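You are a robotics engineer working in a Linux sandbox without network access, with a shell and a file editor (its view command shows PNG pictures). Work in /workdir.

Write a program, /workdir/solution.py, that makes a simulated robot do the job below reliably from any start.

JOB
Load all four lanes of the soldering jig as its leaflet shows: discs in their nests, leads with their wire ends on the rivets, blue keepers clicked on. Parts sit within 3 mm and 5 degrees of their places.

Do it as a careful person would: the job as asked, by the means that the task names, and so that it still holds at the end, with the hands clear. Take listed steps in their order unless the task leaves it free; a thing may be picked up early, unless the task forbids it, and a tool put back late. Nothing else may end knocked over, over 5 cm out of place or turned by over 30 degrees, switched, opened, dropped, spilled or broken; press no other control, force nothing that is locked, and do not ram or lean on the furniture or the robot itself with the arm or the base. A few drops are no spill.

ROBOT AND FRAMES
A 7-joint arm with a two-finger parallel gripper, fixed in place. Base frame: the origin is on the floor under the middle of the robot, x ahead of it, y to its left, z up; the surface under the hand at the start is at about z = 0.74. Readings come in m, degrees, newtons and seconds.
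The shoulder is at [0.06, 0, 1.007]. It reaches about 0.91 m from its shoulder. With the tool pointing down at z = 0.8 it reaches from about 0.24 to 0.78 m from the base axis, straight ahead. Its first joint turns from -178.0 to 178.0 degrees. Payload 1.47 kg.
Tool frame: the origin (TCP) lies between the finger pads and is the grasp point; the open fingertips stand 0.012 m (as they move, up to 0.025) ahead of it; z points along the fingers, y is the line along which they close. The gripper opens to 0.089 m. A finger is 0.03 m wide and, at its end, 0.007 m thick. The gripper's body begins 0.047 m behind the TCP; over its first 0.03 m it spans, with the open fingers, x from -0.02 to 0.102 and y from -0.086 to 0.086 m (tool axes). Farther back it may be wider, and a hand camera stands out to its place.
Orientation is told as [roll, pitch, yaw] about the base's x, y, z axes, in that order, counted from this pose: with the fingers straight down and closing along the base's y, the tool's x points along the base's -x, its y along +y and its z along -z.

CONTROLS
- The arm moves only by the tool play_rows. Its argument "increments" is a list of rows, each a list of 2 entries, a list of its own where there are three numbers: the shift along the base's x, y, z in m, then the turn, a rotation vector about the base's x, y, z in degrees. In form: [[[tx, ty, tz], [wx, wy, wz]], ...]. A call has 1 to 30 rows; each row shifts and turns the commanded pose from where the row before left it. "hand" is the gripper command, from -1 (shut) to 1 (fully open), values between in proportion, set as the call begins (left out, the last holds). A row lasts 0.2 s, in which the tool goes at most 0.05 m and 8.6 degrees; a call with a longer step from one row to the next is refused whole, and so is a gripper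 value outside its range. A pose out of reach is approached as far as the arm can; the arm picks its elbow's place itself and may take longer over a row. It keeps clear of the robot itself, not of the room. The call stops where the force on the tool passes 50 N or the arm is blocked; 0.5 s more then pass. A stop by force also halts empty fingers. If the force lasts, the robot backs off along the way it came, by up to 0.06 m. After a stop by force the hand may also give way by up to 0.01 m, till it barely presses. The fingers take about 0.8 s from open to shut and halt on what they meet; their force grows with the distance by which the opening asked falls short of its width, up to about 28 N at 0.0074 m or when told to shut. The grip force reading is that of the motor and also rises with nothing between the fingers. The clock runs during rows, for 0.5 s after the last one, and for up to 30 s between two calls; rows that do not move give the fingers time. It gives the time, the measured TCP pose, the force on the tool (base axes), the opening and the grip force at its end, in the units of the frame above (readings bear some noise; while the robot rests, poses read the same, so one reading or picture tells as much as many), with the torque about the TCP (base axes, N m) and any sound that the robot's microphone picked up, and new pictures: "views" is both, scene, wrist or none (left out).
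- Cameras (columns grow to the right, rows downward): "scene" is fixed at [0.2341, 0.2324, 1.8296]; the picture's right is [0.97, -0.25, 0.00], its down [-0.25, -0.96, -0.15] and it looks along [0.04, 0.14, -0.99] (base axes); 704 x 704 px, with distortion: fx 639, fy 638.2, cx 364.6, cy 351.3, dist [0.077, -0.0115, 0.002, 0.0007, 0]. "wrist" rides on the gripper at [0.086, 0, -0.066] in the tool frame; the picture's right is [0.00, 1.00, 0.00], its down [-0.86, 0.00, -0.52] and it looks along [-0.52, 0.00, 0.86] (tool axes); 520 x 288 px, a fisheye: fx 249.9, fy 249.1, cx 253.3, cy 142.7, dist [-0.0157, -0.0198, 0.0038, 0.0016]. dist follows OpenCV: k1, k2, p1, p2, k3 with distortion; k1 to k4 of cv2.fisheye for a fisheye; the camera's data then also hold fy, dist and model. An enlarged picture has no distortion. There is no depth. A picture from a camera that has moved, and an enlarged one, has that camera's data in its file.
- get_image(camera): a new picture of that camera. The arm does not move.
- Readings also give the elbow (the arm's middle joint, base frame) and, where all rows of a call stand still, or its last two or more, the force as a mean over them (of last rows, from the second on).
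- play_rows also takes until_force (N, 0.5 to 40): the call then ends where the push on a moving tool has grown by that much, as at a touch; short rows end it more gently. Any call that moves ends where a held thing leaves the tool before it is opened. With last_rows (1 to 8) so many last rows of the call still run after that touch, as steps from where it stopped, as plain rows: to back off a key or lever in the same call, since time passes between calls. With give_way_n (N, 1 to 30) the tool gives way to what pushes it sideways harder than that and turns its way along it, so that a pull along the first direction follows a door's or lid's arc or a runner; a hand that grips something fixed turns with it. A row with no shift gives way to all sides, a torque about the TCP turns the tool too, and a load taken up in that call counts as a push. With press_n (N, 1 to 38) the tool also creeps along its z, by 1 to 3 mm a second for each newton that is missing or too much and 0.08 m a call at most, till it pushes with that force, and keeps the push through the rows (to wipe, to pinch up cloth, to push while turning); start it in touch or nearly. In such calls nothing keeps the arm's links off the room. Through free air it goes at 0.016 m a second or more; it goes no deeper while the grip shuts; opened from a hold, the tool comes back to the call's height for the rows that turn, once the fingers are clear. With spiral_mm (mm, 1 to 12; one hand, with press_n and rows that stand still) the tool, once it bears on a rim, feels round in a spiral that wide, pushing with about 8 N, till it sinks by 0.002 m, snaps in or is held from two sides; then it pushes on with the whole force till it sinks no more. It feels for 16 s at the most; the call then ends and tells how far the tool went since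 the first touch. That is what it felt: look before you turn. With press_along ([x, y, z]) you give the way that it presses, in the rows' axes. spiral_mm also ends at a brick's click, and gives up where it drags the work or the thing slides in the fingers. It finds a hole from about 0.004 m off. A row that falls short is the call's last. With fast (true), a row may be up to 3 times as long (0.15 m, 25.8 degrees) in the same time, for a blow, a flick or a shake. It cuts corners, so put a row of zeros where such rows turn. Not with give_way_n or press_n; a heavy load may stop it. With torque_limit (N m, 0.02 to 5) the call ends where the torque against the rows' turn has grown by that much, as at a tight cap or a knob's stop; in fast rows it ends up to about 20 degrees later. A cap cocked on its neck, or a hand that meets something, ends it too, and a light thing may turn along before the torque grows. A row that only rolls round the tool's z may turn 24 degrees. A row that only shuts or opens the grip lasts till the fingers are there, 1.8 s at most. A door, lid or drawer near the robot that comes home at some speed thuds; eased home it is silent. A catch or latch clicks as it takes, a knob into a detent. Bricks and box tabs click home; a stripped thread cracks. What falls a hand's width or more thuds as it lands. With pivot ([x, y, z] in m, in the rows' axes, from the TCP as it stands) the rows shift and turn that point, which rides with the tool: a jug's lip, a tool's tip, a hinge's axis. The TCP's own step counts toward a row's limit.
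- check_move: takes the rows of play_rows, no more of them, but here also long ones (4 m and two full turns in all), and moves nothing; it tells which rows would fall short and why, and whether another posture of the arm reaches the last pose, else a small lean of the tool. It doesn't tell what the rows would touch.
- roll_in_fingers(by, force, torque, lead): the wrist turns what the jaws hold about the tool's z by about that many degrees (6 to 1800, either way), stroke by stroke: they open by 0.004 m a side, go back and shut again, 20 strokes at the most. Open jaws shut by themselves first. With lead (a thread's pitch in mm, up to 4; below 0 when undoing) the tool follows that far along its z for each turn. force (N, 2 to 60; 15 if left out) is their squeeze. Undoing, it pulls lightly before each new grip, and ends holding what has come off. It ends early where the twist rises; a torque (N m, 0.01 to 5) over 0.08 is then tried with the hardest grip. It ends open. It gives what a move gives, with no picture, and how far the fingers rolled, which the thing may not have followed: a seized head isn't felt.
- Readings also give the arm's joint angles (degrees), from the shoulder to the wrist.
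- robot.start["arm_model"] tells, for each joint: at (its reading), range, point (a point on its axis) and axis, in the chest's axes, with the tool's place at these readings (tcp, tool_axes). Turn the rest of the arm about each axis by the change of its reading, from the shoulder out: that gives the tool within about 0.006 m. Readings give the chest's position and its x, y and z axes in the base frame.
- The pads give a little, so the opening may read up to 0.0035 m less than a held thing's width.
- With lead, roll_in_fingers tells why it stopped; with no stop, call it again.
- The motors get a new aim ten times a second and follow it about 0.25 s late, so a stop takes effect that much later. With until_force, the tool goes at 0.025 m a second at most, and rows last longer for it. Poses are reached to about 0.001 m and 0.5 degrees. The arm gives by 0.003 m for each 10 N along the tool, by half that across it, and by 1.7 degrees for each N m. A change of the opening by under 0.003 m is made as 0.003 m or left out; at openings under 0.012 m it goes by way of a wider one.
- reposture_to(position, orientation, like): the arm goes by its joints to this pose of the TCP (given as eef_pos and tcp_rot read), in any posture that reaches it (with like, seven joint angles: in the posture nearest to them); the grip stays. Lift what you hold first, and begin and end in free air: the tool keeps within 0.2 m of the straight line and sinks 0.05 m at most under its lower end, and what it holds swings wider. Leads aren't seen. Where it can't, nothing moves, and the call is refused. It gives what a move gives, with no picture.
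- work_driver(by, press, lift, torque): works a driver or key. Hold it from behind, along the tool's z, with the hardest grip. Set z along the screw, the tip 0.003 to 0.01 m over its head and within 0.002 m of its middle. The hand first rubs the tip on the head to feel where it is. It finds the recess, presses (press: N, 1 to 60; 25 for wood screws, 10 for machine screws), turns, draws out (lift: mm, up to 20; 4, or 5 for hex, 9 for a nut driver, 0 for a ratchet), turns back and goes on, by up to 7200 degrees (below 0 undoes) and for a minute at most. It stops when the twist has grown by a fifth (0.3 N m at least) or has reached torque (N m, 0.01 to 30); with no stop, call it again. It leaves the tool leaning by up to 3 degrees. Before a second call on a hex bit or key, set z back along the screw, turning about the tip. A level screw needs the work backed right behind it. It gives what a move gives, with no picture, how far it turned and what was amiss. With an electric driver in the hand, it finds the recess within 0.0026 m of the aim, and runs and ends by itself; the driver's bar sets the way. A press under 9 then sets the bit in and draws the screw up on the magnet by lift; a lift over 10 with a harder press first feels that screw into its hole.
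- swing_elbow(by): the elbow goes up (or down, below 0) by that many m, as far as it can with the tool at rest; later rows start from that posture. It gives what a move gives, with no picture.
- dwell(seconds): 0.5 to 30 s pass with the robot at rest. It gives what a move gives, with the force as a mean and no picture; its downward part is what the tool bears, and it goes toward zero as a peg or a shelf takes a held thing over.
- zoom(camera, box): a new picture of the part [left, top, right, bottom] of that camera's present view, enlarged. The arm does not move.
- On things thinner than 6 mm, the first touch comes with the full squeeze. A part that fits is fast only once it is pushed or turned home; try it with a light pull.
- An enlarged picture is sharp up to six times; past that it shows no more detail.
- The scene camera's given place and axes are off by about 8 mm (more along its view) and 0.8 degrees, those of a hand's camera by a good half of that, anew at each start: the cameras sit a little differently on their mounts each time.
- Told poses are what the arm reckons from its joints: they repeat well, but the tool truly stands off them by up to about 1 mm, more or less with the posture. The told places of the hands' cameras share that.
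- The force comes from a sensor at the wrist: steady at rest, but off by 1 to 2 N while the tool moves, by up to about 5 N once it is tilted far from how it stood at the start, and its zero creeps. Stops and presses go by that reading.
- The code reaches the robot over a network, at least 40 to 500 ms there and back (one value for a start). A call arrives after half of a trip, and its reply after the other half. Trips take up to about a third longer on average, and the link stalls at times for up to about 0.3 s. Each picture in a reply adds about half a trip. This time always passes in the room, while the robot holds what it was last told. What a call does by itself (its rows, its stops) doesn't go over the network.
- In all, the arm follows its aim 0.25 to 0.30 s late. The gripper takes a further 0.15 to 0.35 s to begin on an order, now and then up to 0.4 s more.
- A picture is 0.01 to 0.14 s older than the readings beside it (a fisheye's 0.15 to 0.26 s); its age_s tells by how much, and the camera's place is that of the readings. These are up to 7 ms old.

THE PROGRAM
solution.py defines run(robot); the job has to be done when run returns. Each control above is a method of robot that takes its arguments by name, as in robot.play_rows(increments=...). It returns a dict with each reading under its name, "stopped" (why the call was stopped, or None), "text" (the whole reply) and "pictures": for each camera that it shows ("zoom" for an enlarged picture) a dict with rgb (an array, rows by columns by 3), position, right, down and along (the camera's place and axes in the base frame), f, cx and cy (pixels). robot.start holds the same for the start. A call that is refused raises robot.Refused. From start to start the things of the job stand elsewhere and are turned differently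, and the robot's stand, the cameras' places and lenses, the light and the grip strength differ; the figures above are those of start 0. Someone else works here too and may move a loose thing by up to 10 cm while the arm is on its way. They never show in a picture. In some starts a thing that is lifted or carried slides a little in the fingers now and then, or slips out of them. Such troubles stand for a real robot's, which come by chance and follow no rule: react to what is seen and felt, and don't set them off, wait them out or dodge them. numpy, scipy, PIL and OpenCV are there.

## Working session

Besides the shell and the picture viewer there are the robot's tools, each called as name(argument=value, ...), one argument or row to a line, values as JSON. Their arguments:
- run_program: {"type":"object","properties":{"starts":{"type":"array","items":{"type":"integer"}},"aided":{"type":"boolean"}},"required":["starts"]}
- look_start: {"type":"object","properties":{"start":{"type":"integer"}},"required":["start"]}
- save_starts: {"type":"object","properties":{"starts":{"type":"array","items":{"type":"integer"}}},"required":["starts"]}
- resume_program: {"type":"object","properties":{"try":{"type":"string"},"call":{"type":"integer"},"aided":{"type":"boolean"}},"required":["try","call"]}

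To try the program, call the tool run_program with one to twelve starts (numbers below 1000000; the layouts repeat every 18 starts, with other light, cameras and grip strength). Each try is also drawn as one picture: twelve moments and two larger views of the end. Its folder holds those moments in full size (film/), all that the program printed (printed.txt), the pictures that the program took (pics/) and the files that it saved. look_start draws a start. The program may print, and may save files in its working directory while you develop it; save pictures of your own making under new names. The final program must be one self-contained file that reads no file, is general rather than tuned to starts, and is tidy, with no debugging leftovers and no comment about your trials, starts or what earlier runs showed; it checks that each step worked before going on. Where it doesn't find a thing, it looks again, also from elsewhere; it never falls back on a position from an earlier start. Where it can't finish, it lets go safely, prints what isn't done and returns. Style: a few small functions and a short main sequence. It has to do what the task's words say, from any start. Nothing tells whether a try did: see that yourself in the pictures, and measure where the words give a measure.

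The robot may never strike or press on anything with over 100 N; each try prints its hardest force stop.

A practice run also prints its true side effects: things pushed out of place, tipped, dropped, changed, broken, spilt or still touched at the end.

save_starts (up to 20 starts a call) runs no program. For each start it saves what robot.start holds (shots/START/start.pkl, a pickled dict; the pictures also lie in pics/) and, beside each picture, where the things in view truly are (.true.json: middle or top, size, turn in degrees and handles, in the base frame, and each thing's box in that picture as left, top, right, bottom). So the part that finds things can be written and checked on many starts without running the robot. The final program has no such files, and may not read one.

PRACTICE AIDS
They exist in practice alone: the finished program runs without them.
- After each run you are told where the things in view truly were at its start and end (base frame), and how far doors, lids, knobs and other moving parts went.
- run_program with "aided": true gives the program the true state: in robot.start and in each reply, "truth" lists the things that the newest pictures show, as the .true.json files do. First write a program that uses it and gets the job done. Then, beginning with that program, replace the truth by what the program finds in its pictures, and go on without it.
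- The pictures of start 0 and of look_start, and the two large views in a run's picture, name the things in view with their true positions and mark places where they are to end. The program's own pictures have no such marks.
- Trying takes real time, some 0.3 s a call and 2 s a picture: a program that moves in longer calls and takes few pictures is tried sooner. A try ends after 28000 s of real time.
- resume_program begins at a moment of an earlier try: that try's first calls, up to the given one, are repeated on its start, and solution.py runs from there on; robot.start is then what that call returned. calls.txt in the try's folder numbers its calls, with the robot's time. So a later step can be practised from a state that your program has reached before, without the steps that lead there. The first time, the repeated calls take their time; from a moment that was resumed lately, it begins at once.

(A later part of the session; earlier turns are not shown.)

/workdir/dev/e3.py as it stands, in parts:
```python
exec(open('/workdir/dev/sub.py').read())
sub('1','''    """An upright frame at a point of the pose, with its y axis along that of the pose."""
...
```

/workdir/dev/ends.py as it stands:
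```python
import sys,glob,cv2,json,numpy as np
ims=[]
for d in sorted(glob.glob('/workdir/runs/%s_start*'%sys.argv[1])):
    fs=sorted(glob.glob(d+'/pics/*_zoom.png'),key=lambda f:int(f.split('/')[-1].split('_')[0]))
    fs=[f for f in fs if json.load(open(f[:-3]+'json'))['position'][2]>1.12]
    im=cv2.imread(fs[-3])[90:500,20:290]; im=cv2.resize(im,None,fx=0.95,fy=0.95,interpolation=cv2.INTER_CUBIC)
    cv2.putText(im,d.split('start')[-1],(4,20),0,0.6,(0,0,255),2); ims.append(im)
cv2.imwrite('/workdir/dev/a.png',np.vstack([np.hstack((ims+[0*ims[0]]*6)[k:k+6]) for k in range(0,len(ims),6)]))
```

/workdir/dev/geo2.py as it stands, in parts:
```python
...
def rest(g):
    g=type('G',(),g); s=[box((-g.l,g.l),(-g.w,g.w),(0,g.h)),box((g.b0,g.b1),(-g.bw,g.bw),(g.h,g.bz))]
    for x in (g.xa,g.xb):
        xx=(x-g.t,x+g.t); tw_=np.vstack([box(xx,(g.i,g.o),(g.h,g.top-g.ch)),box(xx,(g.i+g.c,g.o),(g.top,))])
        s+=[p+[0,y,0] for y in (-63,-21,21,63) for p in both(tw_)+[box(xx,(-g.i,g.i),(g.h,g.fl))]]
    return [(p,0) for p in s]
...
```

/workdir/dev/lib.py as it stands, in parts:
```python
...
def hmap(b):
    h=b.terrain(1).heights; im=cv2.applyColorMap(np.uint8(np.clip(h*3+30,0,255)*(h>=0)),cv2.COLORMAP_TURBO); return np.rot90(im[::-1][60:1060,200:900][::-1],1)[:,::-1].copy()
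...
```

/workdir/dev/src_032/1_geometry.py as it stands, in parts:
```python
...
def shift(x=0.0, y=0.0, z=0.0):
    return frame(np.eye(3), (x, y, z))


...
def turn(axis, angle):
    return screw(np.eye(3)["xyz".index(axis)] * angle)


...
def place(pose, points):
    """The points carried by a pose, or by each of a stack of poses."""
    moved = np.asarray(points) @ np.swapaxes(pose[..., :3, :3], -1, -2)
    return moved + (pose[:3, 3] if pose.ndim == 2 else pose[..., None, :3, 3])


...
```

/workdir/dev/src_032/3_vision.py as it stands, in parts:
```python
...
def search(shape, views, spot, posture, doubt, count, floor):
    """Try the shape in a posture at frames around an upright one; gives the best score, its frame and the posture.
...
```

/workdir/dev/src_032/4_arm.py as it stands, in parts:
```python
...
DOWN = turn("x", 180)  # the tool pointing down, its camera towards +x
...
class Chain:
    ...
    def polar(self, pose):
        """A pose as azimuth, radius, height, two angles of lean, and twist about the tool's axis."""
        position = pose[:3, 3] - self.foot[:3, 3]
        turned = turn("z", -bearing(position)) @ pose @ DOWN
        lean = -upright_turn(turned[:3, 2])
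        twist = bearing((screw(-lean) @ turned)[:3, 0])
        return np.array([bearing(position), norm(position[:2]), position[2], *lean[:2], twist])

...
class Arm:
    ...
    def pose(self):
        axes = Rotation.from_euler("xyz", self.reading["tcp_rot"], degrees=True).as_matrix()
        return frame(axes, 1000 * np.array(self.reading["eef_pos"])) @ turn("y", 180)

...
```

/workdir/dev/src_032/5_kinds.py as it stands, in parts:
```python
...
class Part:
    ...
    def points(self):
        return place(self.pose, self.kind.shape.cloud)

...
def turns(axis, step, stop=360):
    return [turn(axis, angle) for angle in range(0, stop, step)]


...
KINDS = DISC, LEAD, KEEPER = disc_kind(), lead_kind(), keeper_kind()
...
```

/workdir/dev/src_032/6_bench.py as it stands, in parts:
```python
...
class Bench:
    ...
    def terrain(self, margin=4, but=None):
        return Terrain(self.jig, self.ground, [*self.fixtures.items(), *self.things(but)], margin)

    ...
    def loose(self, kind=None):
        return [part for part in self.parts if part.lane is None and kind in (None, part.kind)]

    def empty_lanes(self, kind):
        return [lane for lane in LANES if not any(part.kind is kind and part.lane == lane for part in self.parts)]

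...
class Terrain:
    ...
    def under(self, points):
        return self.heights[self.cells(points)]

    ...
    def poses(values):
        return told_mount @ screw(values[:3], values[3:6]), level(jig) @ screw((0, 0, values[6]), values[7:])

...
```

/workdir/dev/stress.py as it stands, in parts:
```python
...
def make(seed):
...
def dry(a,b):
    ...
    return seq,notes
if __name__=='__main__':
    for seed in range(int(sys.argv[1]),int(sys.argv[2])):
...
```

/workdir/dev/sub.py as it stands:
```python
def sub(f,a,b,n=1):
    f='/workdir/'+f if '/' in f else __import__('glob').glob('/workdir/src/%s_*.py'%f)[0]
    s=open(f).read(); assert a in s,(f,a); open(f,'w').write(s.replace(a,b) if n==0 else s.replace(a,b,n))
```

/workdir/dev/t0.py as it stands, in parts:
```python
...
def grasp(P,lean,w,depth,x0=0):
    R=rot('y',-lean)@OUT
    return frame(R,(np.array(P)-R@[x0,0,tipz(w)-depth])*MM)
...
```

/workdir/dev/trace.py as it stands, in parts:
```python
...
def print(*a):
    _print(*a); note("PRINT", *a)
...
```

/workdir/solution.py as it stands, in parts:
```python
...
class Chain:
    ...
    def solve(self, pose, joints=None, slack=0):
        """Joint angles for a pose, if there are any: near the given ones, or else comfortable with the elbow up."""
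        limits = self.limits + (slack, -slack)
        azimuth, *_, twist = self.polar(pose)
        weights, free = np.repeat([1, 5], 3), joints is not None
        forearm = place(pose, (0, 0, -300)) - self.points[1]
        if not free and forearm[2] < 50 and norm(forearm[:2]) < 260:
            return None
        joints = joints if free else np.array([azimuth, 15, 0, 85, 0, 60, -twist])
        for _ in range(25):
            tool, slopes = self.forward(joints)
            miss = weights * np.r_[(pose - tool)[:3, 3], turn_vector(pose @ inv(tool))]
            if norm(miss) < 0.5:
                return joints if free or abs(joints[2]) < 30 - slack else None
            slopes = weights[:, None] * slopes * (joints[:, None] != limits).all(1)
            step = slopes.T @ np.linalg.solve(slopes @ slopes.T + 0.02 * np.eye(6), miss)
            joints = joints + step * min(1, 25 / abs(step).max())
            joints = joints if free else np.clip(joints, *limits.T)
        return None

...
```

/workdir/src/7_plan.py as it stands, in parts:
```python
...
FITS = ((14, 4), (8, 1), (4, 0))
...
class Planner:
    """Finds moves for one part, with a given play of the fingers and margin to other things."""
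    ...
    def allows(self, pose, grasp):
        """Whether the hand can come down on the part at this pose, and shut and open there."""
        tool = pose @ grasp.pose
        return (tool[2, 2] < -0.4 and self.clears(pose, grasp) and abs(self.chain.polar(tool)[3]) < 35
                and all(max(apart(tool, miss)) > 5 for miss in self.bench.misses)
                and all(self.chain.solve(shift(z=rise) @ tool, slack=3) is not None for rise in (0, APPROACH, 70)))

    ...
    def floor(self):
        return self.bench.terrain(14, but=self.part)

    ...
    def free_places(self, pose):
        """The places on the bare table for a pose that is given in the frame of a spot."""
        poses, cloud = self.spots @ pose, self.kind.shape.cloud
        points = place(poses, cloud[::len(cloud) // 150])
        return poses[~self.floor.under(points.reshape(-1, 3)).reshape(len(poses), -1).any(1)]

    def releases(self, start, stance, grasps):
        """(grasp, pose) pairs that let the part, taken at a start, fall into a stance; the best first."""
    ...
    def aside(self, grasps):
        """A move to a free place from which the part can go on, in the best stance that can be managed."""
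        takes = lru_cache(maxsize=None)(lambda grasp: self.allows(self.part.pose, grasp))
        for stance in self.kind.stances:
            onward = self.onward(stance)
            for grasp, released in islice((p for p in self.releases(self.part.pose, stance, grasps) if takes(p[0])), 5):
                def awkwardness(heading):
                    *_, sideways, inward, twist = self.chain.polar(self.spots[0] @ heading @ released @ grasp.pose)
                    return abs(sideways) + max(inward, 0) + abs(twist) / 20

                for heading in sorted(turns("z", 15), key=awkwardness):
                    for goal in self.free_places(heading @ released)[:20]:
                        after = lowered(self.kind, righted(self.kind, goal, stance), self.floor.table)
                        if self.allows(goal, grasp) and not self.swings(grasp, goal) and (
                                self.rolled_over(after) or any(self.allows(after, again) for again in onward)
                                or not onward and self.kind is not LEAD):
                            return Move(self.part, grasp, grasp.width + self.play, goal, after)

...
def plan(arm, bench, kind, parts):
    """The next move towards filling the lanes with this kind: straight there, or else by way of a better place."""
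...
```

```bash
cd /workdir; cat > dev/st2.py <<'EOF'
import sys
seeds=list(map(int,sys.argv[1:]))
src=open('/workdir/dev/stress.py').read().split("if __name__")[0]; exec(src)
def desc(m,a,b):
    t=m.part.pose@m.grasp.pose; g=m.goal@m.grasp.pose
    return '%s%d r%d c%.1f o%d lane %s pick %s put %s at %s up %s'%(m.part.kind.name,b.parts.index(m.part),a.chain.polar(m.part.pose)[1],m.grasp.cost,m.opening-m.grasp.width,m.lane,a.chain.polar(t).round().astype(int)[[1,3,4,5]],a.chain.polar(g).round().astype(int)[[1,3,4,5]],(inv(b.jig)@m.settled)[:2,3].astype(int),m.settled[2,:3].round(1))
for seed in seeds:
    ij,a,b=make(seed); print(seed,ij,(inv(b.jig)@a.chain.foot)[:2,3],a.chain.polar(b.jig@DOWN))
    ims=[hmap(b)]
    for kind in KINDS:
        for i in range(24):
            if not b.empty_lanes(kind): break
            m=plan(a,b,kind,b.loose())
            if not m: print('FAIL'); break
            if kind is KEEPER: print('  ',desc(m,a,b),b.empty_lanes(kind))
            m.part.pose,m.part.lane=m.settled,m.lane; m.part.tries+=1
    cv2.imwrite('/workdir/dev/b.png',np.hstack(ims+[hmap(b)]))
EOF
export OMP_NUM_THREADS=1 OPENBLAS_NUM_THREADS=1
python3 dev/st2.py 84 77
```

```text
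84 (np.int64(11), np.int64(13)) [-549.73 -110.1 ] [ 56.38 560.65 739.95  -0.     0.   -11.33]
   keeper4 r632 c1.2 o14 lane None pick [ 651    0    0 -132] put [521   0   0   0] at [  -7 -186] up [1. 0. 0.] [78, 26, -26, -78]
   keeper5 r657 c3.3 o13 lane None pick [648 -15  -2  97] put [599  -4 -15 165] at [  51 -144] up [1. 0. 0.] [78, 26, -26, -78]
   keeper6 r339 c3.9 o13 lane None pick [ 353    5    8 -104] put [540   0   0   0] at [ -45 -302] up [1. 0. 0.] [78, 26, -26, -78]
   keeper7 r426 c0.0 o14 lane None pick [ 410    0    0 -127] put [532   0 -62   0] at [ -25 -241] up [-0. -0.  1.] [78, 26, -26, -78]
   keeper7 r540 c0.0 o14 lane 78 pick [533   0   0   0] put [574   0   0 -19] at [ 0 78] up [0. 0. 1.] [78, 26, -26, -78]
   keeper4 r548 c3.6 o14 lane None pick [531   0 -60   0] put [556   0   8   0] at [ -15 -185] up [0. 0. 1.] [26, -26, -78]
   keeper4 r540 c0.0 o14 lane 26 pick [533   0   0   0] put [560   0   0 -14] at [ 0 25] up [0. 0. 1.] [26, -26, -78]
   keeper5 r602 c0.0 o14 lane None pick [ 595    0    0 -103] put [532   0 -62   0] at [ -11 -148] up [-0. -0.  1.] [-26, -78]
   keeper5 r540 c0.0 o14 lane -26 pick [533   0   0   0] put [549   0   0  -9] at [  0 -25] up [0. 0. 1.] [-26, -78]
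   keeper6 r540 c0.0 o14 lane None pick [540   0   0  88] put [532   0 -62   0] at [ -36 -277] up [ 0. -0.  1.] [-78]
   keeper6 r540 c0.0 o14 lane -78 pick [533   0   0   0] put [544   0   0  -3] at [  0 -78] up [0. 0. 1.] [-78]
77 (np.int64(3), np.int64(12)) [-394.65   75.5 ] [-10.86 401.81 740.44  -0.    -0.    10.83]
   keeper4 r535 c0.0 o14 lane None pick [ 510    0    0 -162] put [532   0 -62   0] at [  68 -202] up [-0. -0.  1.] [78, 26, -26, -78]
   keeper4 r539 c0.0 o14 lane 78 pick [533   0   0   0] put [388   0   0   0] at [ 0 78] up [0. 0. 1.] [78, 26, -26, -78]
   keeper5 r534 c3.3 o13 lane None pick [532   4 -15  15] put [520   0 -15   0] at [120 149] up [1. 0. 0.] [26, -26, -78]
   keeper6 r366 c1.2 o14 lane None pick [341   0   0  15] put [521   0   0   0] at [  19 -283] up [1. 0. 0.] [26, -26, -78]
   keeper7 r578 c0.0 o14 lane None pick [579   0   0 -90] put [532   0 -62   0] at [  68 -202] up [ 0. -0.  1.] [26, -26, -78]
   keeper7 r540 c0.0 o14 lane 26 pick [533   0   0   0] put [391   0   0   7] at [ 0 26] up [0. 0. 1.] [26, -26, -78]
   keeper5 r520 c0.0 o14 lane None pick [520   0   0  88] put [559   0   0   0] at [108 248] up [1. 0. 0.] [-26, -78]
   keeper6 r548 c3.6 o14 lane None pick [531   0 -60   0] put [556   0   8   0] at [  13 -278] up [-0.  0.  1.] [-26, -78]
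   keeper6 r540 c0.0 o14 lane -26 pick [533   0   0   0] put [401   0   0  15] at [  0 -26] up [0. 0. 1.] [-26, -78]
   keeper5 r532 c0.0 o14 lane None pick [559   0   0   0] put [559   0   0   0] at [108 248] up [1. 0. 0.] [-78]
   keeper5 r532 c0.0 o14 lane None pick [559   0   0   0] put [559   0   0   0] at [108 248] up [1. 0. 0.] [-78]
   keeper5 r532 c0.0 o14 lane None pick [559   0   0   0] put [559   0   0   0] at [114 231] up [1. 0. 0.] [-78]
   keeper5 r532 c0.0 o14 lane None pick [559   0   0   0] put [559   0   0   0] at [114 231] up [1. 0. 0.] [-78]
   keeper5 r532 c0.0 o14 lane None pick [559   0   0   0] put [559   0   0   0] at [114 231] up [1. 0. 0.] [-78]
   keeper5 r532 c0.0 o14 lane None pick [559   0   0   0] put [559   0   0   0] at [114 231] up [1. 0. 0.] [-78]
   keeper5 r532 c0.0 o14 lane None pick [559   0   0   0] put [559   0   0   0] at [114 231] up [1. 0. 0.] [-78]
   keeper5 r532 c0.0 o14 lane None pick [559   0   0   0] put [559   0   0   0] at [114 231] up [1. 0. 0.] [-78]
   keeper5 r532 c0.0 o14 lane None pick [559   0   0   0] put [559   0   0   0] at [114 231] up [1. 0. 0.] [-78]
   keeper5 r532 c0.0 o14 lane None pick [559   0   0   0] put [559   0   0   0] at [114 231] up [1. 0. 0.] [-78]
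FAIL
```

```bash
cd /workdir; cat dev/sub.py; cat > dev/st3.py <<'EOF'
import sys
src=open('/workdir/dev/stress.py').read().split("if __name__")[0]; exec(src)
ij,a,b=make(77)
for kind in KINDS:
    for i in range(11):
        if not b.empty_lanes(kind): break
        m=plan(a,b,kind,b.loose())
        m.part.pose,m.part.lane=m.settled,m.lane; m.part.tries+=1
p=b.loose(KEEPER)[0]; print(place(inv(b.jig),p.pose[:3,3]))
P=Planner(a,b,p,*FITS[0]); st=KEEPER.stances[0]
R=[r for r in P.releases(p.pose,st,KEEPER.grasps) if P.allows(p.pose,r[0])]; print(len(R))
g,rel=R[0]
for h in turns('z',45):
    F=P.free_places(h@rel); print(len(F),[k for k in range(len(F)) if P.allows(F[k],g)][:8])
cv2.imwrite('/workdir/dev/b.png',hmap(b))
EOF
export OMP_NUM_THREADS=1 OPENBLAS_NUM_THREADS=1
python3 dev/st3.py
```

```text
def sub(f,a,b,n=1):
    f='/workdir/'+f if '/' in f else __import__('glob').glob('/workdir/src/%s_*.py'%f)[0]
    s=open(f).read(); assert a in s,(f,a); open(f,'w').write(s.replace(a,b) if n==0 else s.replace(a,b,n))
[101.9  266.44   6.9 ]
17
402 []
403 []
393 []
397 []
400 [7, 16, 24, 33, 49, 50, 53, 56]
395 []
395 []
401 []
```

```bash
cd /workdir; python3 - <<'EOF'
exec(open('/workdir/dev/sub.py').read())
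sub('7','''        """The places on the bare table for a pose that is given in the frame of a spot."""
''','''        """Places on the bare table for a pose that is given in the frame of a spot: the best, and some of the rest."""
''')
sub('7','''        return poses[~self.floor.under(points.reshape(-1, 3)).reshape(len(poses), -1).any(1)]
''','''        free = poses[~self.floor.under(points.reshape(-1, 3)).reshape(len(poses), -1).any(1)]
        return [*free[:20], *free[20::len(free) // 15 + 1]]
''')
sub('7','self.free_places(heading @ released)[:20]','self.free_places(heading @ released)')
EOF
cat dev/st_a.txt dev/st_b.txt > dev/st_old.txt
export OMP_NUM_THREADS=1 OPENBLAS_NUM_THREADS=1
(timeout 570 python3 dev/stress.py 0 43 > dev/st_a.txt 2>&1 &) ; timeout 570 python3 dev/stress.py 60 103 > dev/st_b.txt 2>&1; cat dev/st_a.txt dev/st_b.txt > dev/st_new.txt
python3 - <<'EOF'
import re
def rd(f): return {int(l.split()[0]):(re.search(r'\) (\S+) ',l).group(1),l[l.index('['):].strip()) for l in open(f)}
o,n=rd('/workdir/dev/st_old.txt'),rd('/workdir/dev/st_new.txt')
c=[k for k in o if k in n]; print(len(c),sum(len(o[k][0]) for k in c),sum(len(n[k][0]) for k in c))
for k in c:
    if abs(len(o[k][0])-len(n[k][0]))>0 or '[]' not in n[k][1]: print(k,o[k],n[k])
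EOF
```

```text
86 1492 1486
16 ('DDDDLLLLKkKkkKkK', '[] 12s') ('DDDDLLLLKkKkKkK', '[] 6s')
77 ('DDDDLLLlLkKkkkKkkKkkkkk', "['OPEN keeper'] 44s") ('DDDDLLLlLkKkkkKkKkK', '[] 14s')
84 ('DDDDLLLLkkkkKkKkKkK', '[] 17s') ('DDDDLLLLkkkKkKkKkK', '[] 12s')
```

```bash
cd /workdir; cat > dev/stress2.py <<'EOF'
import sys
src=open('/workdir/dev/stress.py').read().split("if __name__")[0]; exec(src)
_make=make
def make(seed):
    ij,a,b=_make(seed); rng=np.random.default_rng(seed+10**6); moved=[]
    for k in rng.permutation(12)[:4]:
        p=b.parts[k]
        if p.kind is LEAD and p.pose[2,3]>b.jig[2,3]+12: continue
        T=b.terrain(3,but=p)
        for _ in range(30):
            h=shift(*place(p.pose,p.kind.heart)); d=turn('z',rng.uniform(0,360))[:3,0]*rng.uniform(40,100)
            q=shift(*d)@h@turn('z',rng.uniform(-25,25))@inv(h)@p.pose
            r=a.chain.polar(shift(*place(q,p.kind.heart))@DOWN)[1]
            if not T.under(place(q,p.kind.shape.cloud)).any() and 230<r<790: p.pose=q; moved.append(int(k)); break
    return (*ij,*moved),a,b
if __name__=='__main__':
    for seed in range(int(sys.argv[1]),int(sys.argv[2])):
        t=time.time(); ij,a,b=make(seed)
        print(seed,tuple(map(int,ij)),*dry(a,b),'%.0fs'%(time.time()-t),flush=True)
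EOF
export OMP_NUM_THREADS=1 OPENBLAS_NUM_THREADS=1
(timeout 1500 python3 dev/stress2.py 200 320 > dev/st_a.txt 2>&1 &) ; timeout 1500 python3 dev/stress2.py 400 520 > dev/st_b.txt 2>&1; cat dev/st_a.txt dev/st_b.txt | wc -l;  cat dev/st_a.txt dev/st_b.txt | grep -v '\[\] [0-9]*s$'; cat dev/st_a.txt dev/st_b.txt | awk '{print $NF, $0}' | sort -n | tail -8
```

```text
Still running in the background as job /tmp/bash_jobs.1000/efd51e1060f9 (pid 14297).
```

```bash
cat /tmp/bash_jobs.1000/efd51e1060f9/stdout /tmp/bash_jobs.1000/efd51e1060f9/stderr
```

```text
240
<string>:572: RuntimeWarning: divide by zero encountered in scalar divide
20s 292 (17, 13, 2, 4, 5) DDDdDLLLlLkkKkKkkKkK [] 20s
21s 293 (1, 12, 4, 5, 6) DDDDLLLLkkKkKkKkkK [] 21s
21s 517 (10, 14, 7, 10, 9) DDDdDLLLLkKkKkkKkK [] 21s
22s 489 (17, 11, 6) DDdDdDLLLlLkKkKkKkkK [] 22s
23s 509 (17, 6, 6, 10, 8) DdDdDdDLLLLkkKkKkKkK [] 23s
25s 472 (5, 9, 4, 0, 9) DDDldDLLLlLkKkKkKkK [] 25s
29s 313 (5, 11, 4, 5, 7) DDDDLlLlLlLkkKkKkKkK [] 29s
61s 298 (8, 9, 9) DDDldDLLLLkkKkKk~kKkK [] 61s
```

```bash
cd /workdir; cat src/[1-8]_*.py | sed -n 572p; python3 - <<'EOF'
exec(open('/workdir/dev/sub.py').read())
sub('4','step * min(1, 25 / abs(step).max())','step / max(1, abs(step).max() / 25)')
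EOF
cat src/[1-8]_*.py > solution.py; python3 -m py_compile solution.py; diff dev/final_033.py solution.py; awk 'length>120' solution.py | wc -l; cp solution.py dev/final_034.py; rm -rf dev/src_034; cp -r src dev/src_034; OMP_NUM_THREADS=1 python3 dev/stress.py 76 78
```

```text
            joints = joints + step * min(1, 25 / abs(step).max())
572c572
<             joints = joints + step * min(1, 25 / abs(step).max())
---
>             joints = joints + step / max(1, abs(step).max() / 25)
1350c1350
<         """The places on the bare table for a pose that is given in the frame of a spot."""
---
>         """Places on the bare table for a pose that is given in the frame of a spot: the best, and some of the rest."""
1353c1353,1354
<         return poses[~self.floor.under(points.reshape(-1, 3)).reshape(len(poses), -1).any(1)]
---
>         free = poses[~self.floor.under(points.reshape(-1, 3)).reshape(len(poses), -1).any(1)]
>         return [*free[:20], *free[20::len(free) // 15 + 1]]
1392c1393
<                     for goal in self.free_places(heading @ released)[:20]:
---
>                     for goal in self.free_places(heading @ released):
0
76 (10, 14) DDDDLLLLkkkKkKkKkK [] 19s
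77 (3, 12) DDDDLLLlLkKkkkKkKkK [] 16s
```

run_program(
  starts=[179,180,181,182,183,184,185,186,187,188,189,190],
)

```text
start 179: the program ran to its end; ended at 915 s after 520 calls; force stops 0; side effects: none; picture: runs/034_start179/film.png
truly, at the start (base frame, m): black holder disc middle [0.561, 0.232, 0.751], turned -65.0 degrees; straight holder lead middle [0.131, 0.743, 0.747], turned -58.0 degrees; black holder disc middle [0.495, 0.351, 0.751], turned 150.0 degrees; straight holder lead middle [0.195, 0.632, 0.766], turned -43.0 degrees; black holder disc middle [0.413, 0.257, 0.751], turned -120.0 degrees; straight holder lead middle [0.226, 0.603, 0.766], turned -43.0 degrees; black holder disc middle [0.604, 0.307, 0.751], turned 53.0 degrees; straight holder lead middle [0.257, 0.575, 0.766], turned -43.0 degrees; blue keeper middle [0.417, 0.169, 0.747], turned 10.0 degrees; blue keeper middle [0.6, 0.382, 0.747], turned 87.0 degrees; blue keeper middle [0.486, 0.24, 0.747], turned 56.0 degrees; blue keeper middle [0.47, 0.155, 0.747], turned -127.0 degrees
truly, at the end (base frame, m): black holder disc middle [0.444, 0.632, 0.773], turned -135.0 degrees; straight holder lead middle [0.44, 0.408, 0.77], turned -45.0 degrees; black holder disc middle [0.517, 0.559, 0.773], turned -135.0 degrees; straight holder lead middle [0.33, 0.519, 0.77], turned -45.0 degrees; black holder disc middle [0.48, 0.596, 0.773], turned -135.0 degrees; straight holder lead middle [0.403, 0.445, 0.77], turned -45.0 degrees; black holder disc middle [0.554, 0.522, 0.773], turned -135.0 degrees; straight holder lead middle [0.366, 0.481, 0.77], turned -45.0 degrees; blue keeper middle [0.491, 0.459, 0.785], turned 135.0 degrees; blue keeper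 middle [0.418, 0.532, 0.785], turned 135.0 degrees; blue keeper middle [0.455, 0.496, 0.785], turned 135.0 degrees; blue keeper middle [0.381, 0.569, 0.785], turned 135.0 degrees
Setback: the disc could not be lifted cleanly.
All four lanes are loaded.

start 180: the program ran to its end; ended at 1124 s after 531 calls; force stops 0; side effects: none; picture: runs/034_start180/film.png
truly, at the start (base frame, m): black holder disc middle [0.526, 0.209, 0.751], turned 67.0 degrees; straight holder lead middle [0.176, 0.591, 0.766], turned -42.0 degrees; black holder disc middle [0.74, 0.362, 0.751], turned -137.0 degrees; straight holder lead middle [0.138, 0.669, 0.747], turned -54.0 degrees; black holder disc middle [0.665, 0.253, 0.751], turned 74.0 degrees; straight holder lead middle [0.239, 0.535, 0.766], turned -42.0 degrees; black holder disc middle [0.452, 0.179, 0.751], turned -72.0 degrees; straight holder lead middle [0.441, 0.484, 0.755], turned -130.0 degrees; blue keeper middle [0.686, 0.389, 0.747], turned -43.0 degrees; blue keeper middle [0.578, 0.244, 0.747], turned -45.0 degrees; blue keeper middle [0.458, 0.254, 0.747], turned 61.0 degrees; blue keeper middle [0.641, 0.317, 0.747], turned -54.0 degrees
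truly, at the end (base frame, m): black holder disc middle [0.517, 0.488, 0.773], turned -135.0 degrees; straight holder lead middle [0.366, 0.411, 0.77], turned -45.0 degrees; black holder disc middle [0.443, 0.561, 0.773], turned -135.0 degrees; straight holder lead middle [0.403, 0.374, 0.77], turned -45.0 degrees; black holder disc middle [0.48, 0.524, 0.773], turned -134.0 degrees; straight holder lead middle [0.33, 0.448, 0.77], turned -45.0 degrees; black holder disc middle [0.555, 0.451, 0.773], turned -135.0 degrees; straight holder lead middle [0.441, 0.338, 0.77], turned -45.0 degrees; blue keeper middle [0.418, 0.462, 0.785], turned 135.0 degrees; blue keeper middle [0.455, 0.425, 0.785], turned 135.0 degrees; blue keeper middle [0.491, 0.388, 0.785], turned 135.0 degrees; blue keeper middle [0.381, 0.499, 0.785], turned 135.0 degrees
Setback: the disc could not be lifted cleanly.
All four lanes are loaded.

start 181: the program ran to its end; ended at 1125 s after 583 calls; force stops 0; side effects: none; picture: runs/034_start181/film.png
truly, at the start (base frame, m): black holder disc middle [0.49, 0.246, 0.751], turned 169.0 degrees; straight holder lead middle [0.212, 0.632, 0.766], turned -45.0 degrees; black holder disc middle [0.769, 0.386, 0.751], turned 5.0 degrees; straight holder lead middle [0.242, 0.603, 0.766], turned -45.0 degrees; black holder disc middle [0.622, 0.42, 0.751], turned -54.0 degrees; straight holder lead middle [0.199, 0.697, 0.747], turned -44.0 degrees; black holder disc middle [0.56, 0.166, 0.751], turned 179.0 degrees; straight holder lead middle [0.378, 0.57, 0.756], turned 125.0 degrees; blue keeper middle [0.695, 0.321, 0.747], turned -63.0 degrees; blue keeper middle [0.519, 0.197, 0.747], turned 49.0 degrees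; blue keeper middle [0.649, 0.286, 0.747], turned 176.0 degrees; blue keeper middle [0.551, 0.307, 0.747], turned 145.0 degrees
truly, at the end (base frame, m): black holder disc middle [0.516, 0.56, 0.773], turned -135.0 degrees; straight holder lead middle [0.476, 0.372, 0.77], turned -45.0 degrees; black holder disc middle [0.589, 0.486, 0.773], turned -135.0 degrees; straight holder lead middle [0.402, 0.446, 0.77], turned -45.0 degrees; black holder disc middle [0.552, 0.523, 0.773], turned -135.0 degrees; straight holder lead middle [0.44, 0.41, 0.77], turned -45.0 degrees; black holder disc middle [0.479, 0.597, 0.773], turned -136.0 degrees; straight holder lead middle [0.365, 0.483, 0.77], turned -45.0 degrees; blue keeper middle [0.416, 0.534, 0.785], turned -45.0 degrees; blue keeper middle [0.527, 0.424, 0.785], turned 135.0 degrees; blue keeper middle [0.49, 0.46, 0.785], turned 135.0 degrees; blue keeper middle [0.453, 0.497, 0.785], turned 135.0 degrees
Setback: the lead slipped out of the fingers.
Setback: there is no free way for the arm.
All four lanes are loaded.

start 182: the program ran to its end; ended at 1133 s after 617 calls; force stops 0; side effects: none; picture: runs/034_start182/film.png
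truly, at the start (base frame, m): black holder disc middle [0.713, 0.261, 0.751], turned -62.0 degrees; straight holder lead middle [0.14, 0.551, 0.747], turned 136.0 degrees; black holder disc middle [0.49, 0.038, 0.751], turned 68.0 degrees; straight holder lead middle [0.203, 0.508, 0.766], turned -45.0 degrees; black holder disc middle [0.65, 0.242, 0.751], turned -86.0 degrees; straight holder lead middle [0.232, 0.478, 0.766], turned -45.0 degrees; black holder disc middle [0.346, 0.104, 0.751], turned 67.0 degrees; straight holder lead middle [0.33, 0.424, 0.757], turned 151.0 degrees; blue keeper middle [0.553, 0.098, 0.747], turned 162.0 degrees; blue keeper middle [0.462, 0.081, 0.747], turned 63.0 degrees; blue keeper middle [0.278, 0.164, 0.747], turned 48.0 degrees; blue keeper middle [0.442, 0.157, 0.747], turned 151.0 degrees; lead rest middle [0.193, 0.468, 0.754], turned -45.0 degrees
truly, at the end (base frame, m): black holder disc middle [0.554, 0.38, 0.773], turned -135.0 degrees; straight holder lead middle [0.367, 0.34, 0.77], turned -45.0 degrees; black holder disc middle [0.481, 0.454, 0.773], turned -135.0 degrees; straight holder lead middle [0.404, 0.303, 0.77], turned -45.0 degrees; black holder disc middle [0.444, 0.491, 0.773], turned -135.0 degrees; straight holder lead middle [0.441, 0.267, 0.77], turned -45.0 degrees; black holder disc middle [0.517, 0.417, 0.773], turned -135.0 degrees; straight holder lead middle [0.33, 0.376, 0.77], turned -45.0 degrees; blue keeper middle [0.381, 0.428, 0.785], turned 135.0 degrees; blue keeper middle [0.455, 0.354, 0.785], turned 135.0 degrees; blue keeper middle [0.491, 0.317, 0.785], turned 135.0 degrees; blue keeper middle [0.418, 0.391, 0.785], turned 135.0 degrees
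Setback: the lead slipped out of the fingers.
All four lanes are loaded.

start 183: the program ran to its end; ended at 975 s after 531 calls; force stops 0; side effects: none; picture: runs/034_start183/film.png
truly, at the start (base frame, m): black holder disc middle [0.428, -0.315, 0.751], turned -26.0 degrees; straight holder lead middle [0.399, 0.199, 0.766], turned -88.0 degrees; black holder disc middle [0.589, -0.311, 0.751], turned -103.0 degrees; straight holder lead middle [0.434, 0.268, 0.747], turned -97.0 degrees; black holder disc middle [0.234, -0.318, 0.751], turned 27.0 degrees; straight holder lead middle [0.402, 0.115, 0.766], turned -88.0 degrees; black holder disc middle [0.516, -0.277, 0.751], turned -136.0 degrees; straight holder lead middle [0.483, 0.028, 0.747], turned 87.0 degrees; blue keeper middle [0.484, -0.369, 0.747], turned -17.0 degrees; blue keeper middle [0.401, -0.256, 0.747], turned -142.0 degrees; blue keeper middle [0.325, -0.251, 0.747], turned -38.0 degrees; blue keeper middle [0.327, -0.349, 0.747], turned 151.0 degrees; lead rest middle [0.366, 0.135, 0.754], turned -88.0 degrees; yellow tray middle [0.3, 0.435, 0.755], turned -90.0 degrees
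truly, at the end (base frame, m): black holder disc middle [0.561, -0.173, 0.773], turned -180.0 degrees; straight holder lead middle [0.399, -0.12, 0.77], turned -90.0 degrees; black holder disc middle [0.561, -0.017, 0.773], turned 180.0 degrees; straight holder lead middle [0.4, -0.172, 0.77], turned -90.0 degrees; black holder disc middle [0.561, -0.069, 0.773], turned -180.0 degrees; straight holder lead middle [0.4, -0.068, 0.77], turned -90.0 degrees; black holder disc middle [0.561, -0.121, 0.773], turned -179.0 degrees; straight holder lead middle [0.4, -0.016, 0.77], turned -90.0 degrees; blue keeper middle [0.472, -0.017, 0.785], turned 90.0 degrees; blue keeper middle [0.472, -0.173, 0.785], turned -90.0 degrees; blue keeper middle [0.472, -0.121, 0.785], turned 90.0 degrees; blue keeper middle [0.472, -0.069, 0.785], turned 90.0 degrees
All four lanes are loaded.

start 184: the program ran to its end; ended at 913 s after 562 calls; force stops 0; side effects: none; picture: runs/034_start184/film.png
truly, at the start (base frame, m): black holder disc middle [0.523, -0.185, 0.751], turned -6.0 degrees; straight holder lead middle [0.464, 0.385, 0.757], turned -84.0 degrees; black holder disc middle [0.289, -0.143, 0.751], turned -49.0 degrees; straight holder lead middle [0.509, 0.313, 0.766], turned -90.0 degrees; black holder disc middle [0.493, -0.273, 0.751], turned -118.0 degrees; straight holder lead middle [0.466, -0.062, 0.756], turned -178.0 degrees; black holder disc middle [0.654, -0.058, 0.751], turned -112.0 degrees; straight holder lead middle [0.512, 0.182, 0.747], turned -97.0 degrees; blue keeper middle [0.371, -0.255, 0.747], turned 86.0 degrees; blue keeper middle [0.374, -0.182, 0.747], turned -99.0 degrees; blue keeper middle [0.319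, -0.206, 0.747], turned -103.0 degrees; blue keeper middle [0.583, -0.178, 0.747], turned -160.0 degrees
truly, at the end (base frame, m): black holder disc middle [0.609, 0.031, 0.773], turned -180.0 degrees; straight holder lead middle [0.45, 0.032, 0.77], turned -90.0 degrees; black holder disc middle [0.61, -0.021, 0.773], turned 180.0 degrees; straight holder lead middle [0.449, -0.021, 0.77], turned -90.0 degrees; black holder disc middle [0.61, 0.083, 0.773], turned 180.0 degrees; straight holder lead middle [0.45, -0.073, 0.77], turned -90.0 degrees; black holder disc middle [0.609, -0.073, 0.773], turned -179.0 degrees; straight holder lead middle [0.45, 0.084, 0.77], turned -90.0 degrees; blue keeper middle [0.522, 0.083, 0.785], turned 90.0 degrees; blue keeper middle [0.522, -0.021, 0.785], turned 90.0 degrees; blue keeper middle [0.522, -0.073, 0.785], turned 90.0 degrees; blue keeper middle [0.522, 0.031, 0.785], turned 90.0 degrees
Setback: the lead does not sit in its place.
All four lanes are loaded.

start 185: the program ran to its end; ended at 1070 s after 608 calls; force stops 0; side effects: none; picture: runs/034_start185/film.png
truly, at the start (base frame, m): black holder disc middle [0.237, 0.203, 0.751], turned -162.0 degrees; straight holder lead middle [0.471, 0.704, 0.755], turned -92.0 degrees; black holder disc middle [0.394, 0.13, 0.751], turned -147.0 degrees; straight holder lead middle [0.463, 0.625, 0.766], turned -105.0 degrees; black holder disc middle [0.427, 0.067, 0.751], turned 96.0 degrees; straight holder lead middle [0.452, 0.584, 0.766], turned -105.0 degrees; black holder disc middle [0.718, 0.104, 0.751], turned -109.0 degrees; straight holder lead middle [0.437, 0.386, 0.757], turned 8.0 degrees; blue keeper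 middle [0.61, 0.133, 0.747], turned -63.0 degrees; blue keeper middle [0.51, 0.224, 0.747], turned 165.0 degrees; blue keeper middle [0.49, 0.136, 0.747], turned -55.0 degrees; blue keeper middle [0.324, 0.119, 0.747], turned -120.0 degrees; lead rest middle [0.423, 0.614, 0.754], turned -105.0 degrees
truly, at the end (base frame, m): black holder disc middle [0.561, 0.381, 0.773], turned -180.0 degrees; straight holder lead middle [0.399, 0.329, 0.77], turned -90.0 degrees; black holder disc middle [0.56, 0.33, 0.773], turned 180.0 degrees; straight holder lead middle [0.4, 0.381, 0.77], turned -90.0 degrees; black holder disc middle [0.561, 0.433, 0.773], turned 180.0 degrees; straight holder lead middle [0.4, 0.277, 0.77], turned -90.0 degrees; black holder disc middle [0.561, 0.277, 0.773], turned 180.0 degrees; straight holder lead middle [0.4, 0.433, 0.77], turned -90.0 degrees; blue keeper middle [0.472, 0.433, 0.785], turned 90.0 degrees; blue keeper middle [0.472, 0.277, 0.785], turned -90.0 degrees; blue keeper middle [0.472, 0.381, 0.785], turned 90.0 degrees; blue keeper middle [0.472, 0.329, 0.785], turned 90.0 degrees; leaflet middle [0.774, 0.36, 0.873], turned -90.0 degrees; lead rest middle [0.423, 0.614, 0.754], turned -105.0 degrees
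Setback: the keeper slipped out of the fingers.
All four lanes are loaded.

start 186: the program ran to its end; ended at 1001 s after 522 calls; force stops 0; side effects: none; picture: runs/034_start186/film.png
truly, at the start (base frame, m): black holder disc middle [0.718, 0.342, 0.751], turned -59.0 degrees; straight holder lead middle [0.317, 0.435, 0.747], turned 138.0 degrees; black holder disc middle [0.486, 0.086, 0.751], turned 27.0 degrees; straight holder lead middle [0.171, 0.571, 0.761], turned 125.0 degrees; black holder disc middle [0.609, 0.272, 0.751], turned -79.0 degrees; straight holder lead middle [0.234, 0.529, 0.766], turned -46.0 degrees; black holder disc middle [0.54, 0.067, 0.751], turned -34.0 degrees; straight holder lead middle [0.263, 0.498, 0.766], turned -46.0 degrees; blue keeper middle [0.654, 0.333, 0.747], turned -33.0 degrees; blue keeper middle [0.687, 0.395, 0.747], turned 140.0 degrees; blue keeper middle [0.626, 0.193, 0.747], turned 147.0 degrees; blue keeper middle [0.512, 0.142, 0.747], turned 112.0 degrees
truly, at the end (base frame, m): black holder disc middle [0.589, 0.415, 0.773], turned -135.0 degrees; straight holder lead middle [0.365, 0.413, 0.77], turned -45.0 degrees; black holder disc middle [0.515, 0.489, 0.773], turned -135.0 degrees; straight holder lead middle [0.402, 0.376, 0.77], turned -45.0 degrees; black holder disc middle [0.552, 0.452, 0.773], turned -135.0 degrees; straight holder lead middle [0.439, 0.339, 0.77], turned -45.0 degrees; black holder disc middle [0.478, 0.525, 0.773], turned -135.0 degrees; straight holder lead middle [0.475, 0.302, 0.77], turned -45.0 degrees; blue keeper middle [0.416, 0.463, 0.785], turned 135.0 degrees; blue keeper middle [0.527, 0.353, 0.785], turned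 135.0 degrees; blue keeper middle [0.453, 0.426, 0.785], turned 135.0 degrees; blue keeper middle [0.49, 0.39, 0.785], turned 135.0 degrees
All four lanes are loaded.

start 187: the program ran to its end; ended at 983 s after 509 calls; force stops 0; side effects: none; picture: runs/034_start187/film.png
truly, at the start (base frame, m): black holder disc middle [0.564, -0.187, 0.751], turned -140.0 degrees; straight holder lead middle [0.378, 0.248, 0.766], turned -89.0 degrees; black holder disc middle [0.687, -0.281, 0.751], turned -55.0 degrees; straight holder lead middle [0.379, 0.206, 0.766], turned -89.0 degrees; black holder disc middle [0.379, -0.318, 0.751], turned -35.0 degrees; straight holder lead middle [0.38, 0.164, 0.766], turned -89.0 degrees; black holder disc middle [0.455, -0.287, 0.751], turned -143.0 degrees; straight holder lead middle [0.371, 0.0, 0.757], turned -23.0 degrees; blue keeper middle [0.462, -0.215, 0.747], turned 158.0 degrees; blue keeper middle [0.243, -0.239, 0.747], turned 69.0 degrees; blue keeper middle [0.53, -0.256, 0.747], turned 111.0 degrees; blue keeper middle [0.373, -0.235, 0.747], turned -135.0 degrees; lead rest middle [0.344, 0.184, 0.754], turned -89.0 degrees; leaflet middle [0.746, 0.041, 0.873], turned -89.0 degrees; yellow tray middle [0.3, 0.485, 0.755], turned -90.0 degrees; folded teal t-shirt middle [0.588, 0.578, 0.769], turned -89.0 degrees
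truly, at the end (base frame, m): black holder disc middle [0.56, 0.034, 0.773], turned -179.0 degrees; straight holder lead middle [0.4, -0.07, 0.77], turned -90.0 degrees; black holder disc middle [0.56, -0.07, 0.773], turned -180.0 degrees; straight holder lead middle [0.4, -0.122, 0.77], turned -90.0 degrees; black holder disc middle [0.56, -0.123, 0.773], turned 180.0 degrees; straight holder lead middle [0.399, -0.018, 0.77], turned -90.0 degrees; black holder disc middle [0.561, -0.018, 0.773], turned -180.0 degrees; straight holder lead middle [0.4, 0.034, 0.77], turned -90.0 degrees; blue keeper middle [0.472, -0.019, 0.785], turned 90.0 degrees; blue keeper middle [0.472, -0.071, 0.785], turned 90.0 degrees; blue keeper middle [0.472, 0.033, 0.785], turned 90.0 degrees; blue keeper middle [0.472, -0.123, 0.785], turned -90.0 degrees
All four lanes are loaded.

start 188: the program ran to its end; ended at 980 s after 512 calls; force stops 0; side effects: none; picture: runs/034_start188/film.png
truly, at the start (base frame, m): black holder disc middle [0.717, 0.306, 0.751], turned -153.0 degrees; straight holder lead middle [0.252, 0.763, 0.747], turned -43.0 degrees; black holder disc middle [0.598, 0.388, 0.751], turned 64.0 degrees; straight holder lead middle [0.275, 0.674, 0.766], turned -39.0 degrees; black holder disc middle [0.519, 0.289, 0.751], turned 172.0 degrees; straight holder lead middle [0.308, 0.647, 0.766], turned -39.0 degrees; black holder disc middle [0.732, 0.4, 0.751], turned 40.0 degrees; straight holder lead middle [0.34, 0.621, 0.766], turned -39.0 degrees; blue keeper middle [0.634, 0.234, 0.747], turned 4.0 degrees; blue keeper middle [0.513, 0.166, 0.747], turned 167.0 degrees; blue keeper middle [0.629, 0.339, 0.747], turned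 37.0 degrees; blue keeper middle [0.577, 0.188, 0.747], turned -94.0 degrees
truly, at the end (base frame, m): black holder disc middle [0.48, 0.597, 0.773], turned -137.0 degrees; straight holder lead middle [0.366, 0.483, 0.77], turned -45.0 degrees; black holder disc middle [0.553, 0.523, 0.773], turned -135.0 degrees; straight holder lead middle [0.476, 0.372, 0.77], turned -45.0 degrees; black holder disc middle [0.516, 0.559, 0.773], turned -135.0 degrees; straight holder lead middle [0.439, 0.409, 0.77], turned -45.0 degrees; black holder disc middle [0.59, 0.486, 0.773], turned -135.0 degrees; straight holder lead middle [0.402, 0.445, 0.77], turned -45.0 degrees; blue keeper middle [0.527, 0.424, 0.785], turned 135.0 degrees; blue keeper middle [0.49, 0.46, 0.785], turned 135.0 degrees; blue keeper middle [0.416, 0.534, 0.785], turned 135.0 degrees; blue keeper middle [0.453, 0.497, 0.785], turned 135.0 degrees
All four lanes are loaded.

start 189: the program ran to its end; ended at 1028 s after 582 calls; force stops 0; side effects: none; picture: runs/034_start189/film.png
truly, at the start (base frame, m): black holder disc middle [0.588, 0.231, 0.751], turned -67.0 degrees; straight holder lead middle [0.395, 0.471, 0.765], turned -23.0 degrees; black holder disc middle [0.574, 0.296, 0.751], turned -128.0 degrees; straight holder lead middle [0.145, 0.657, 0.747], turned 138.0 degrees; black holder disc middle [0.673, 0.37, 0.751], turned 117.0 degrees; straight holder lead middle [0.227, 0.531, 0.766], turned -40.0 degrees; black holder disc middle [0.626, 0.341, 0.751], turned 62.0 degrees; straight holder lead middle [0.259, 0.504, 0.766], turned -40.0 degrees; blue keeper middle [0.455, 0.261, 0.747], turned -143.0 degrees; blue keeper middle [0.679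, 0.293, 0.747], turned 11.0 degrees; blue keeper middle [0.44, 0.156, 0.747], turned -180.0 degrees; blue keeper middle [0.484, 0.215, 0.747], turned -30.0 degrees
truly, at the end (base frame, m): black holder disc middle [0.48, 0.524, 0.773], turned -135.0 degrees; straight holder lead middle [0.33, 0.448, 0.77], turned -45.0 degrees; black holder disc middle [0.516, 0.487, 0.773], turned -135.0 degrees; straight holder lead middle [0.439, 0.337, 0.77], turned -45.0 degrees; black holder disc middle [0.443, 0.561, 0.773], turned -135.0 degrees; straight holder lead middle [0.367, 0.411, 0.77], turned -45.0 degrees; black holder disc middle [0.553, 0.45, 0.773], turned -135.0 degrees; straight holder lead middle [0.403, 0.374, 0.77], turned -45.0 degrees; blue keeper middle [0.418, 0.462, 0.785], turned 135.0 degrees; blue keeper middle [0.381, 0.499, 0.785], turned 135.0 degrees; blue keeper middle [0.455, 0.425, 0.785], turned 135.0 degrees; blue keeper middle [0.491, 0.388, 0.785], turned 135.0 degrees
Setback: the disc could not be lifted cleanly.
Setback: the disc could not be lifted cleanly.
All four lanes are loaded.

start 190: the program ran to its end; ended at 1219 s after 665 calls; force stops 0; side effects: none; picture: runs/034_start190/film.png
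truly, at the start (base frame, m): black holder disc middle [0.611, -0.28, 0.751], turned 109.0 degrees; straight holder lead middle [0.453, 0.308, 0.766], turned -90.0 degrees; black holder disc middle [0.419, -0.223, 0.751], turned 175.0 degrees; straight holder lead middle [0.472, 0.365, 0.747], turned 85.0 degrees; black holder disc middle [0.375, -0.144, 0.751], turned 101.0 degrees; straight holder lead middle [0.453, 0.224, 0.766], turned -90.0 degrees; black holder disc middle [0.529, -0.286, 0.751], turned -112.0 degrees; straight holder lead middle [0.431, 0.13, 0.752], turned 81.0 degrees; blue keeper middle [0.426, -0.164, 0.747], turned -113.0 degrees; blue keeper middle [0.538, -0.233, 0.747], turned 7.0 degrees; blue keeper middle [0.555, -0.168, 0.747], turned -61.0 degrees; blue keeper middle [0.311, -0.249, 0.747], turned 71.0 degrees; lead rest middle [0.417, 0.245, 0.754], turned -90.0 degrees
truly, at the end (base frame, m): black holder disc middle [0.61, -0.021, 0.773], turned -180.0 degrees; straight holder lead middle [0.449, -0.021, 0.77], turned -90.0 degrees; black holder disc middle [0.611, 0.031, 0.773], turned 180.0 degrees; straight holder lead middle [0.45, 0.031, 0.77], turned -90.0 degrees; black holder disc middle [0.61, -0.073, 0.773], turned 180.0 degrees; straight holder lead middle [0.45, -0.073, 0.77], turned -90.0 degrees; black holder disc middle [0.611, 0.083, 0.773], turned 180.0 degrees; straight holder lead middle [0.45, 0.083, 0.77], turned -90.0 degrees; blue keeper middle [0.522, -0.073, 0.785], turned -90.0 degrees; blue keeper middle [0.522, 0.083, 0.785], turned 90.0 degrees; blue keeper middle [0.522, -0.021, 0.785], turned 90.0 degrees; blue keeper middle [0.522, 0.031, 0.785], turned 90.0 degrees
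Setback: the disc slipped out of the fingers.
Setback: the fingers met something on their way to the disc.
Setback: the fingers met something on their way to the disc.
All four lanes are loaded.
```

```bash
cd /workdir; python3 dev/ends.py 034; head -c 1500 runs/034_start181/calls.txt; echo; cat runs/034_start181/printed.txt; grep -n -i -E "thud|stopp" runs/034_start*/calls.txt | head -20
```

```text
1 0.9 s play_rows
2 4.6 s reposture_to
3 5.7 s play_rows
4 5.9 s zoom
5 6.3 s zoom
6 12.1 s reposture_to
7 13.5 s play_rows
8 13.8 s zoom
9 17.2 s reposture_to
10 18.7 s play_rows
11 18.9 s zoom
12 22.4 s reposture_to
13 23.8 s play_rows
14 24.1 s zoom
15 26.8 s reposture_to
16 28.2 s play_rows
17 28.5 s zoom
18 30.8 s reposture_to
19 32.2 s play_rows
20 32.4 s zoom
21 34.6 s reposture_to
22 36.1 s play_rows
23 36.3 s zoom
24 38.6 s reposture_to
25 40.0 s play_rows
26 40.3 s zoom
27 43.4 s reposture_to
28 44.8 s play_rows
29 45.1 s zoom
30 46.5 s play_rows
31 49.5 s reposture_to
32 50.9 s play_rows
33 51.1 s zoom
34 51.5 s zoom
35 53.7 s reposture_to
36 55.1 s play_rows
37 55.4 s zoom
38 55.8 s zoom
39 70.8 s reposture_to
40 72.4 s play_rows
41 72.6 s zoom
42 74.9 s reposture_to
43 76.3 s play_rows
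44 76.6 s zoom
45 80.5 s play_rows
46 81.5 s play_rows
47 82.9 s reposture_to
48 84.4 s play_rows
49 86.2 s play_rows
50 87.8 s play_rows
51 89.6 s play_rows
52 94.3 s play_rows
53 94.5 s zoom
54 96.2 s play_rows
55 98.9 s play_rows
56 100.3 s play_rows
57 101.7 s play_rows
58 102.8 s play_rows
59 104.2 s reposture_to
60 105.6 s play_rows
61 105.9 s zoom
62 107.2 s reposture_to
63 108.6 s play_rows
64 108.9 s zoom
65 113.2 s reposture_to
66 114.6 s play_rows
67 114.9 s zoom
68 116.1 s play_rows
69 117.5 s reposture_to
70 118.9 s play_rows
71 119.2 s zoom
72 121.2 s play_rows
73 122.3 s play_rows
74 123.7 s reposture_to
75 125.1 s play_rows
76 126.9 s play_rows
77 128.3 s play_rows

Setback: the lead slipped out of the fingers.
Setback: there is no free way for the arm.
All four lanes are loaded.
```

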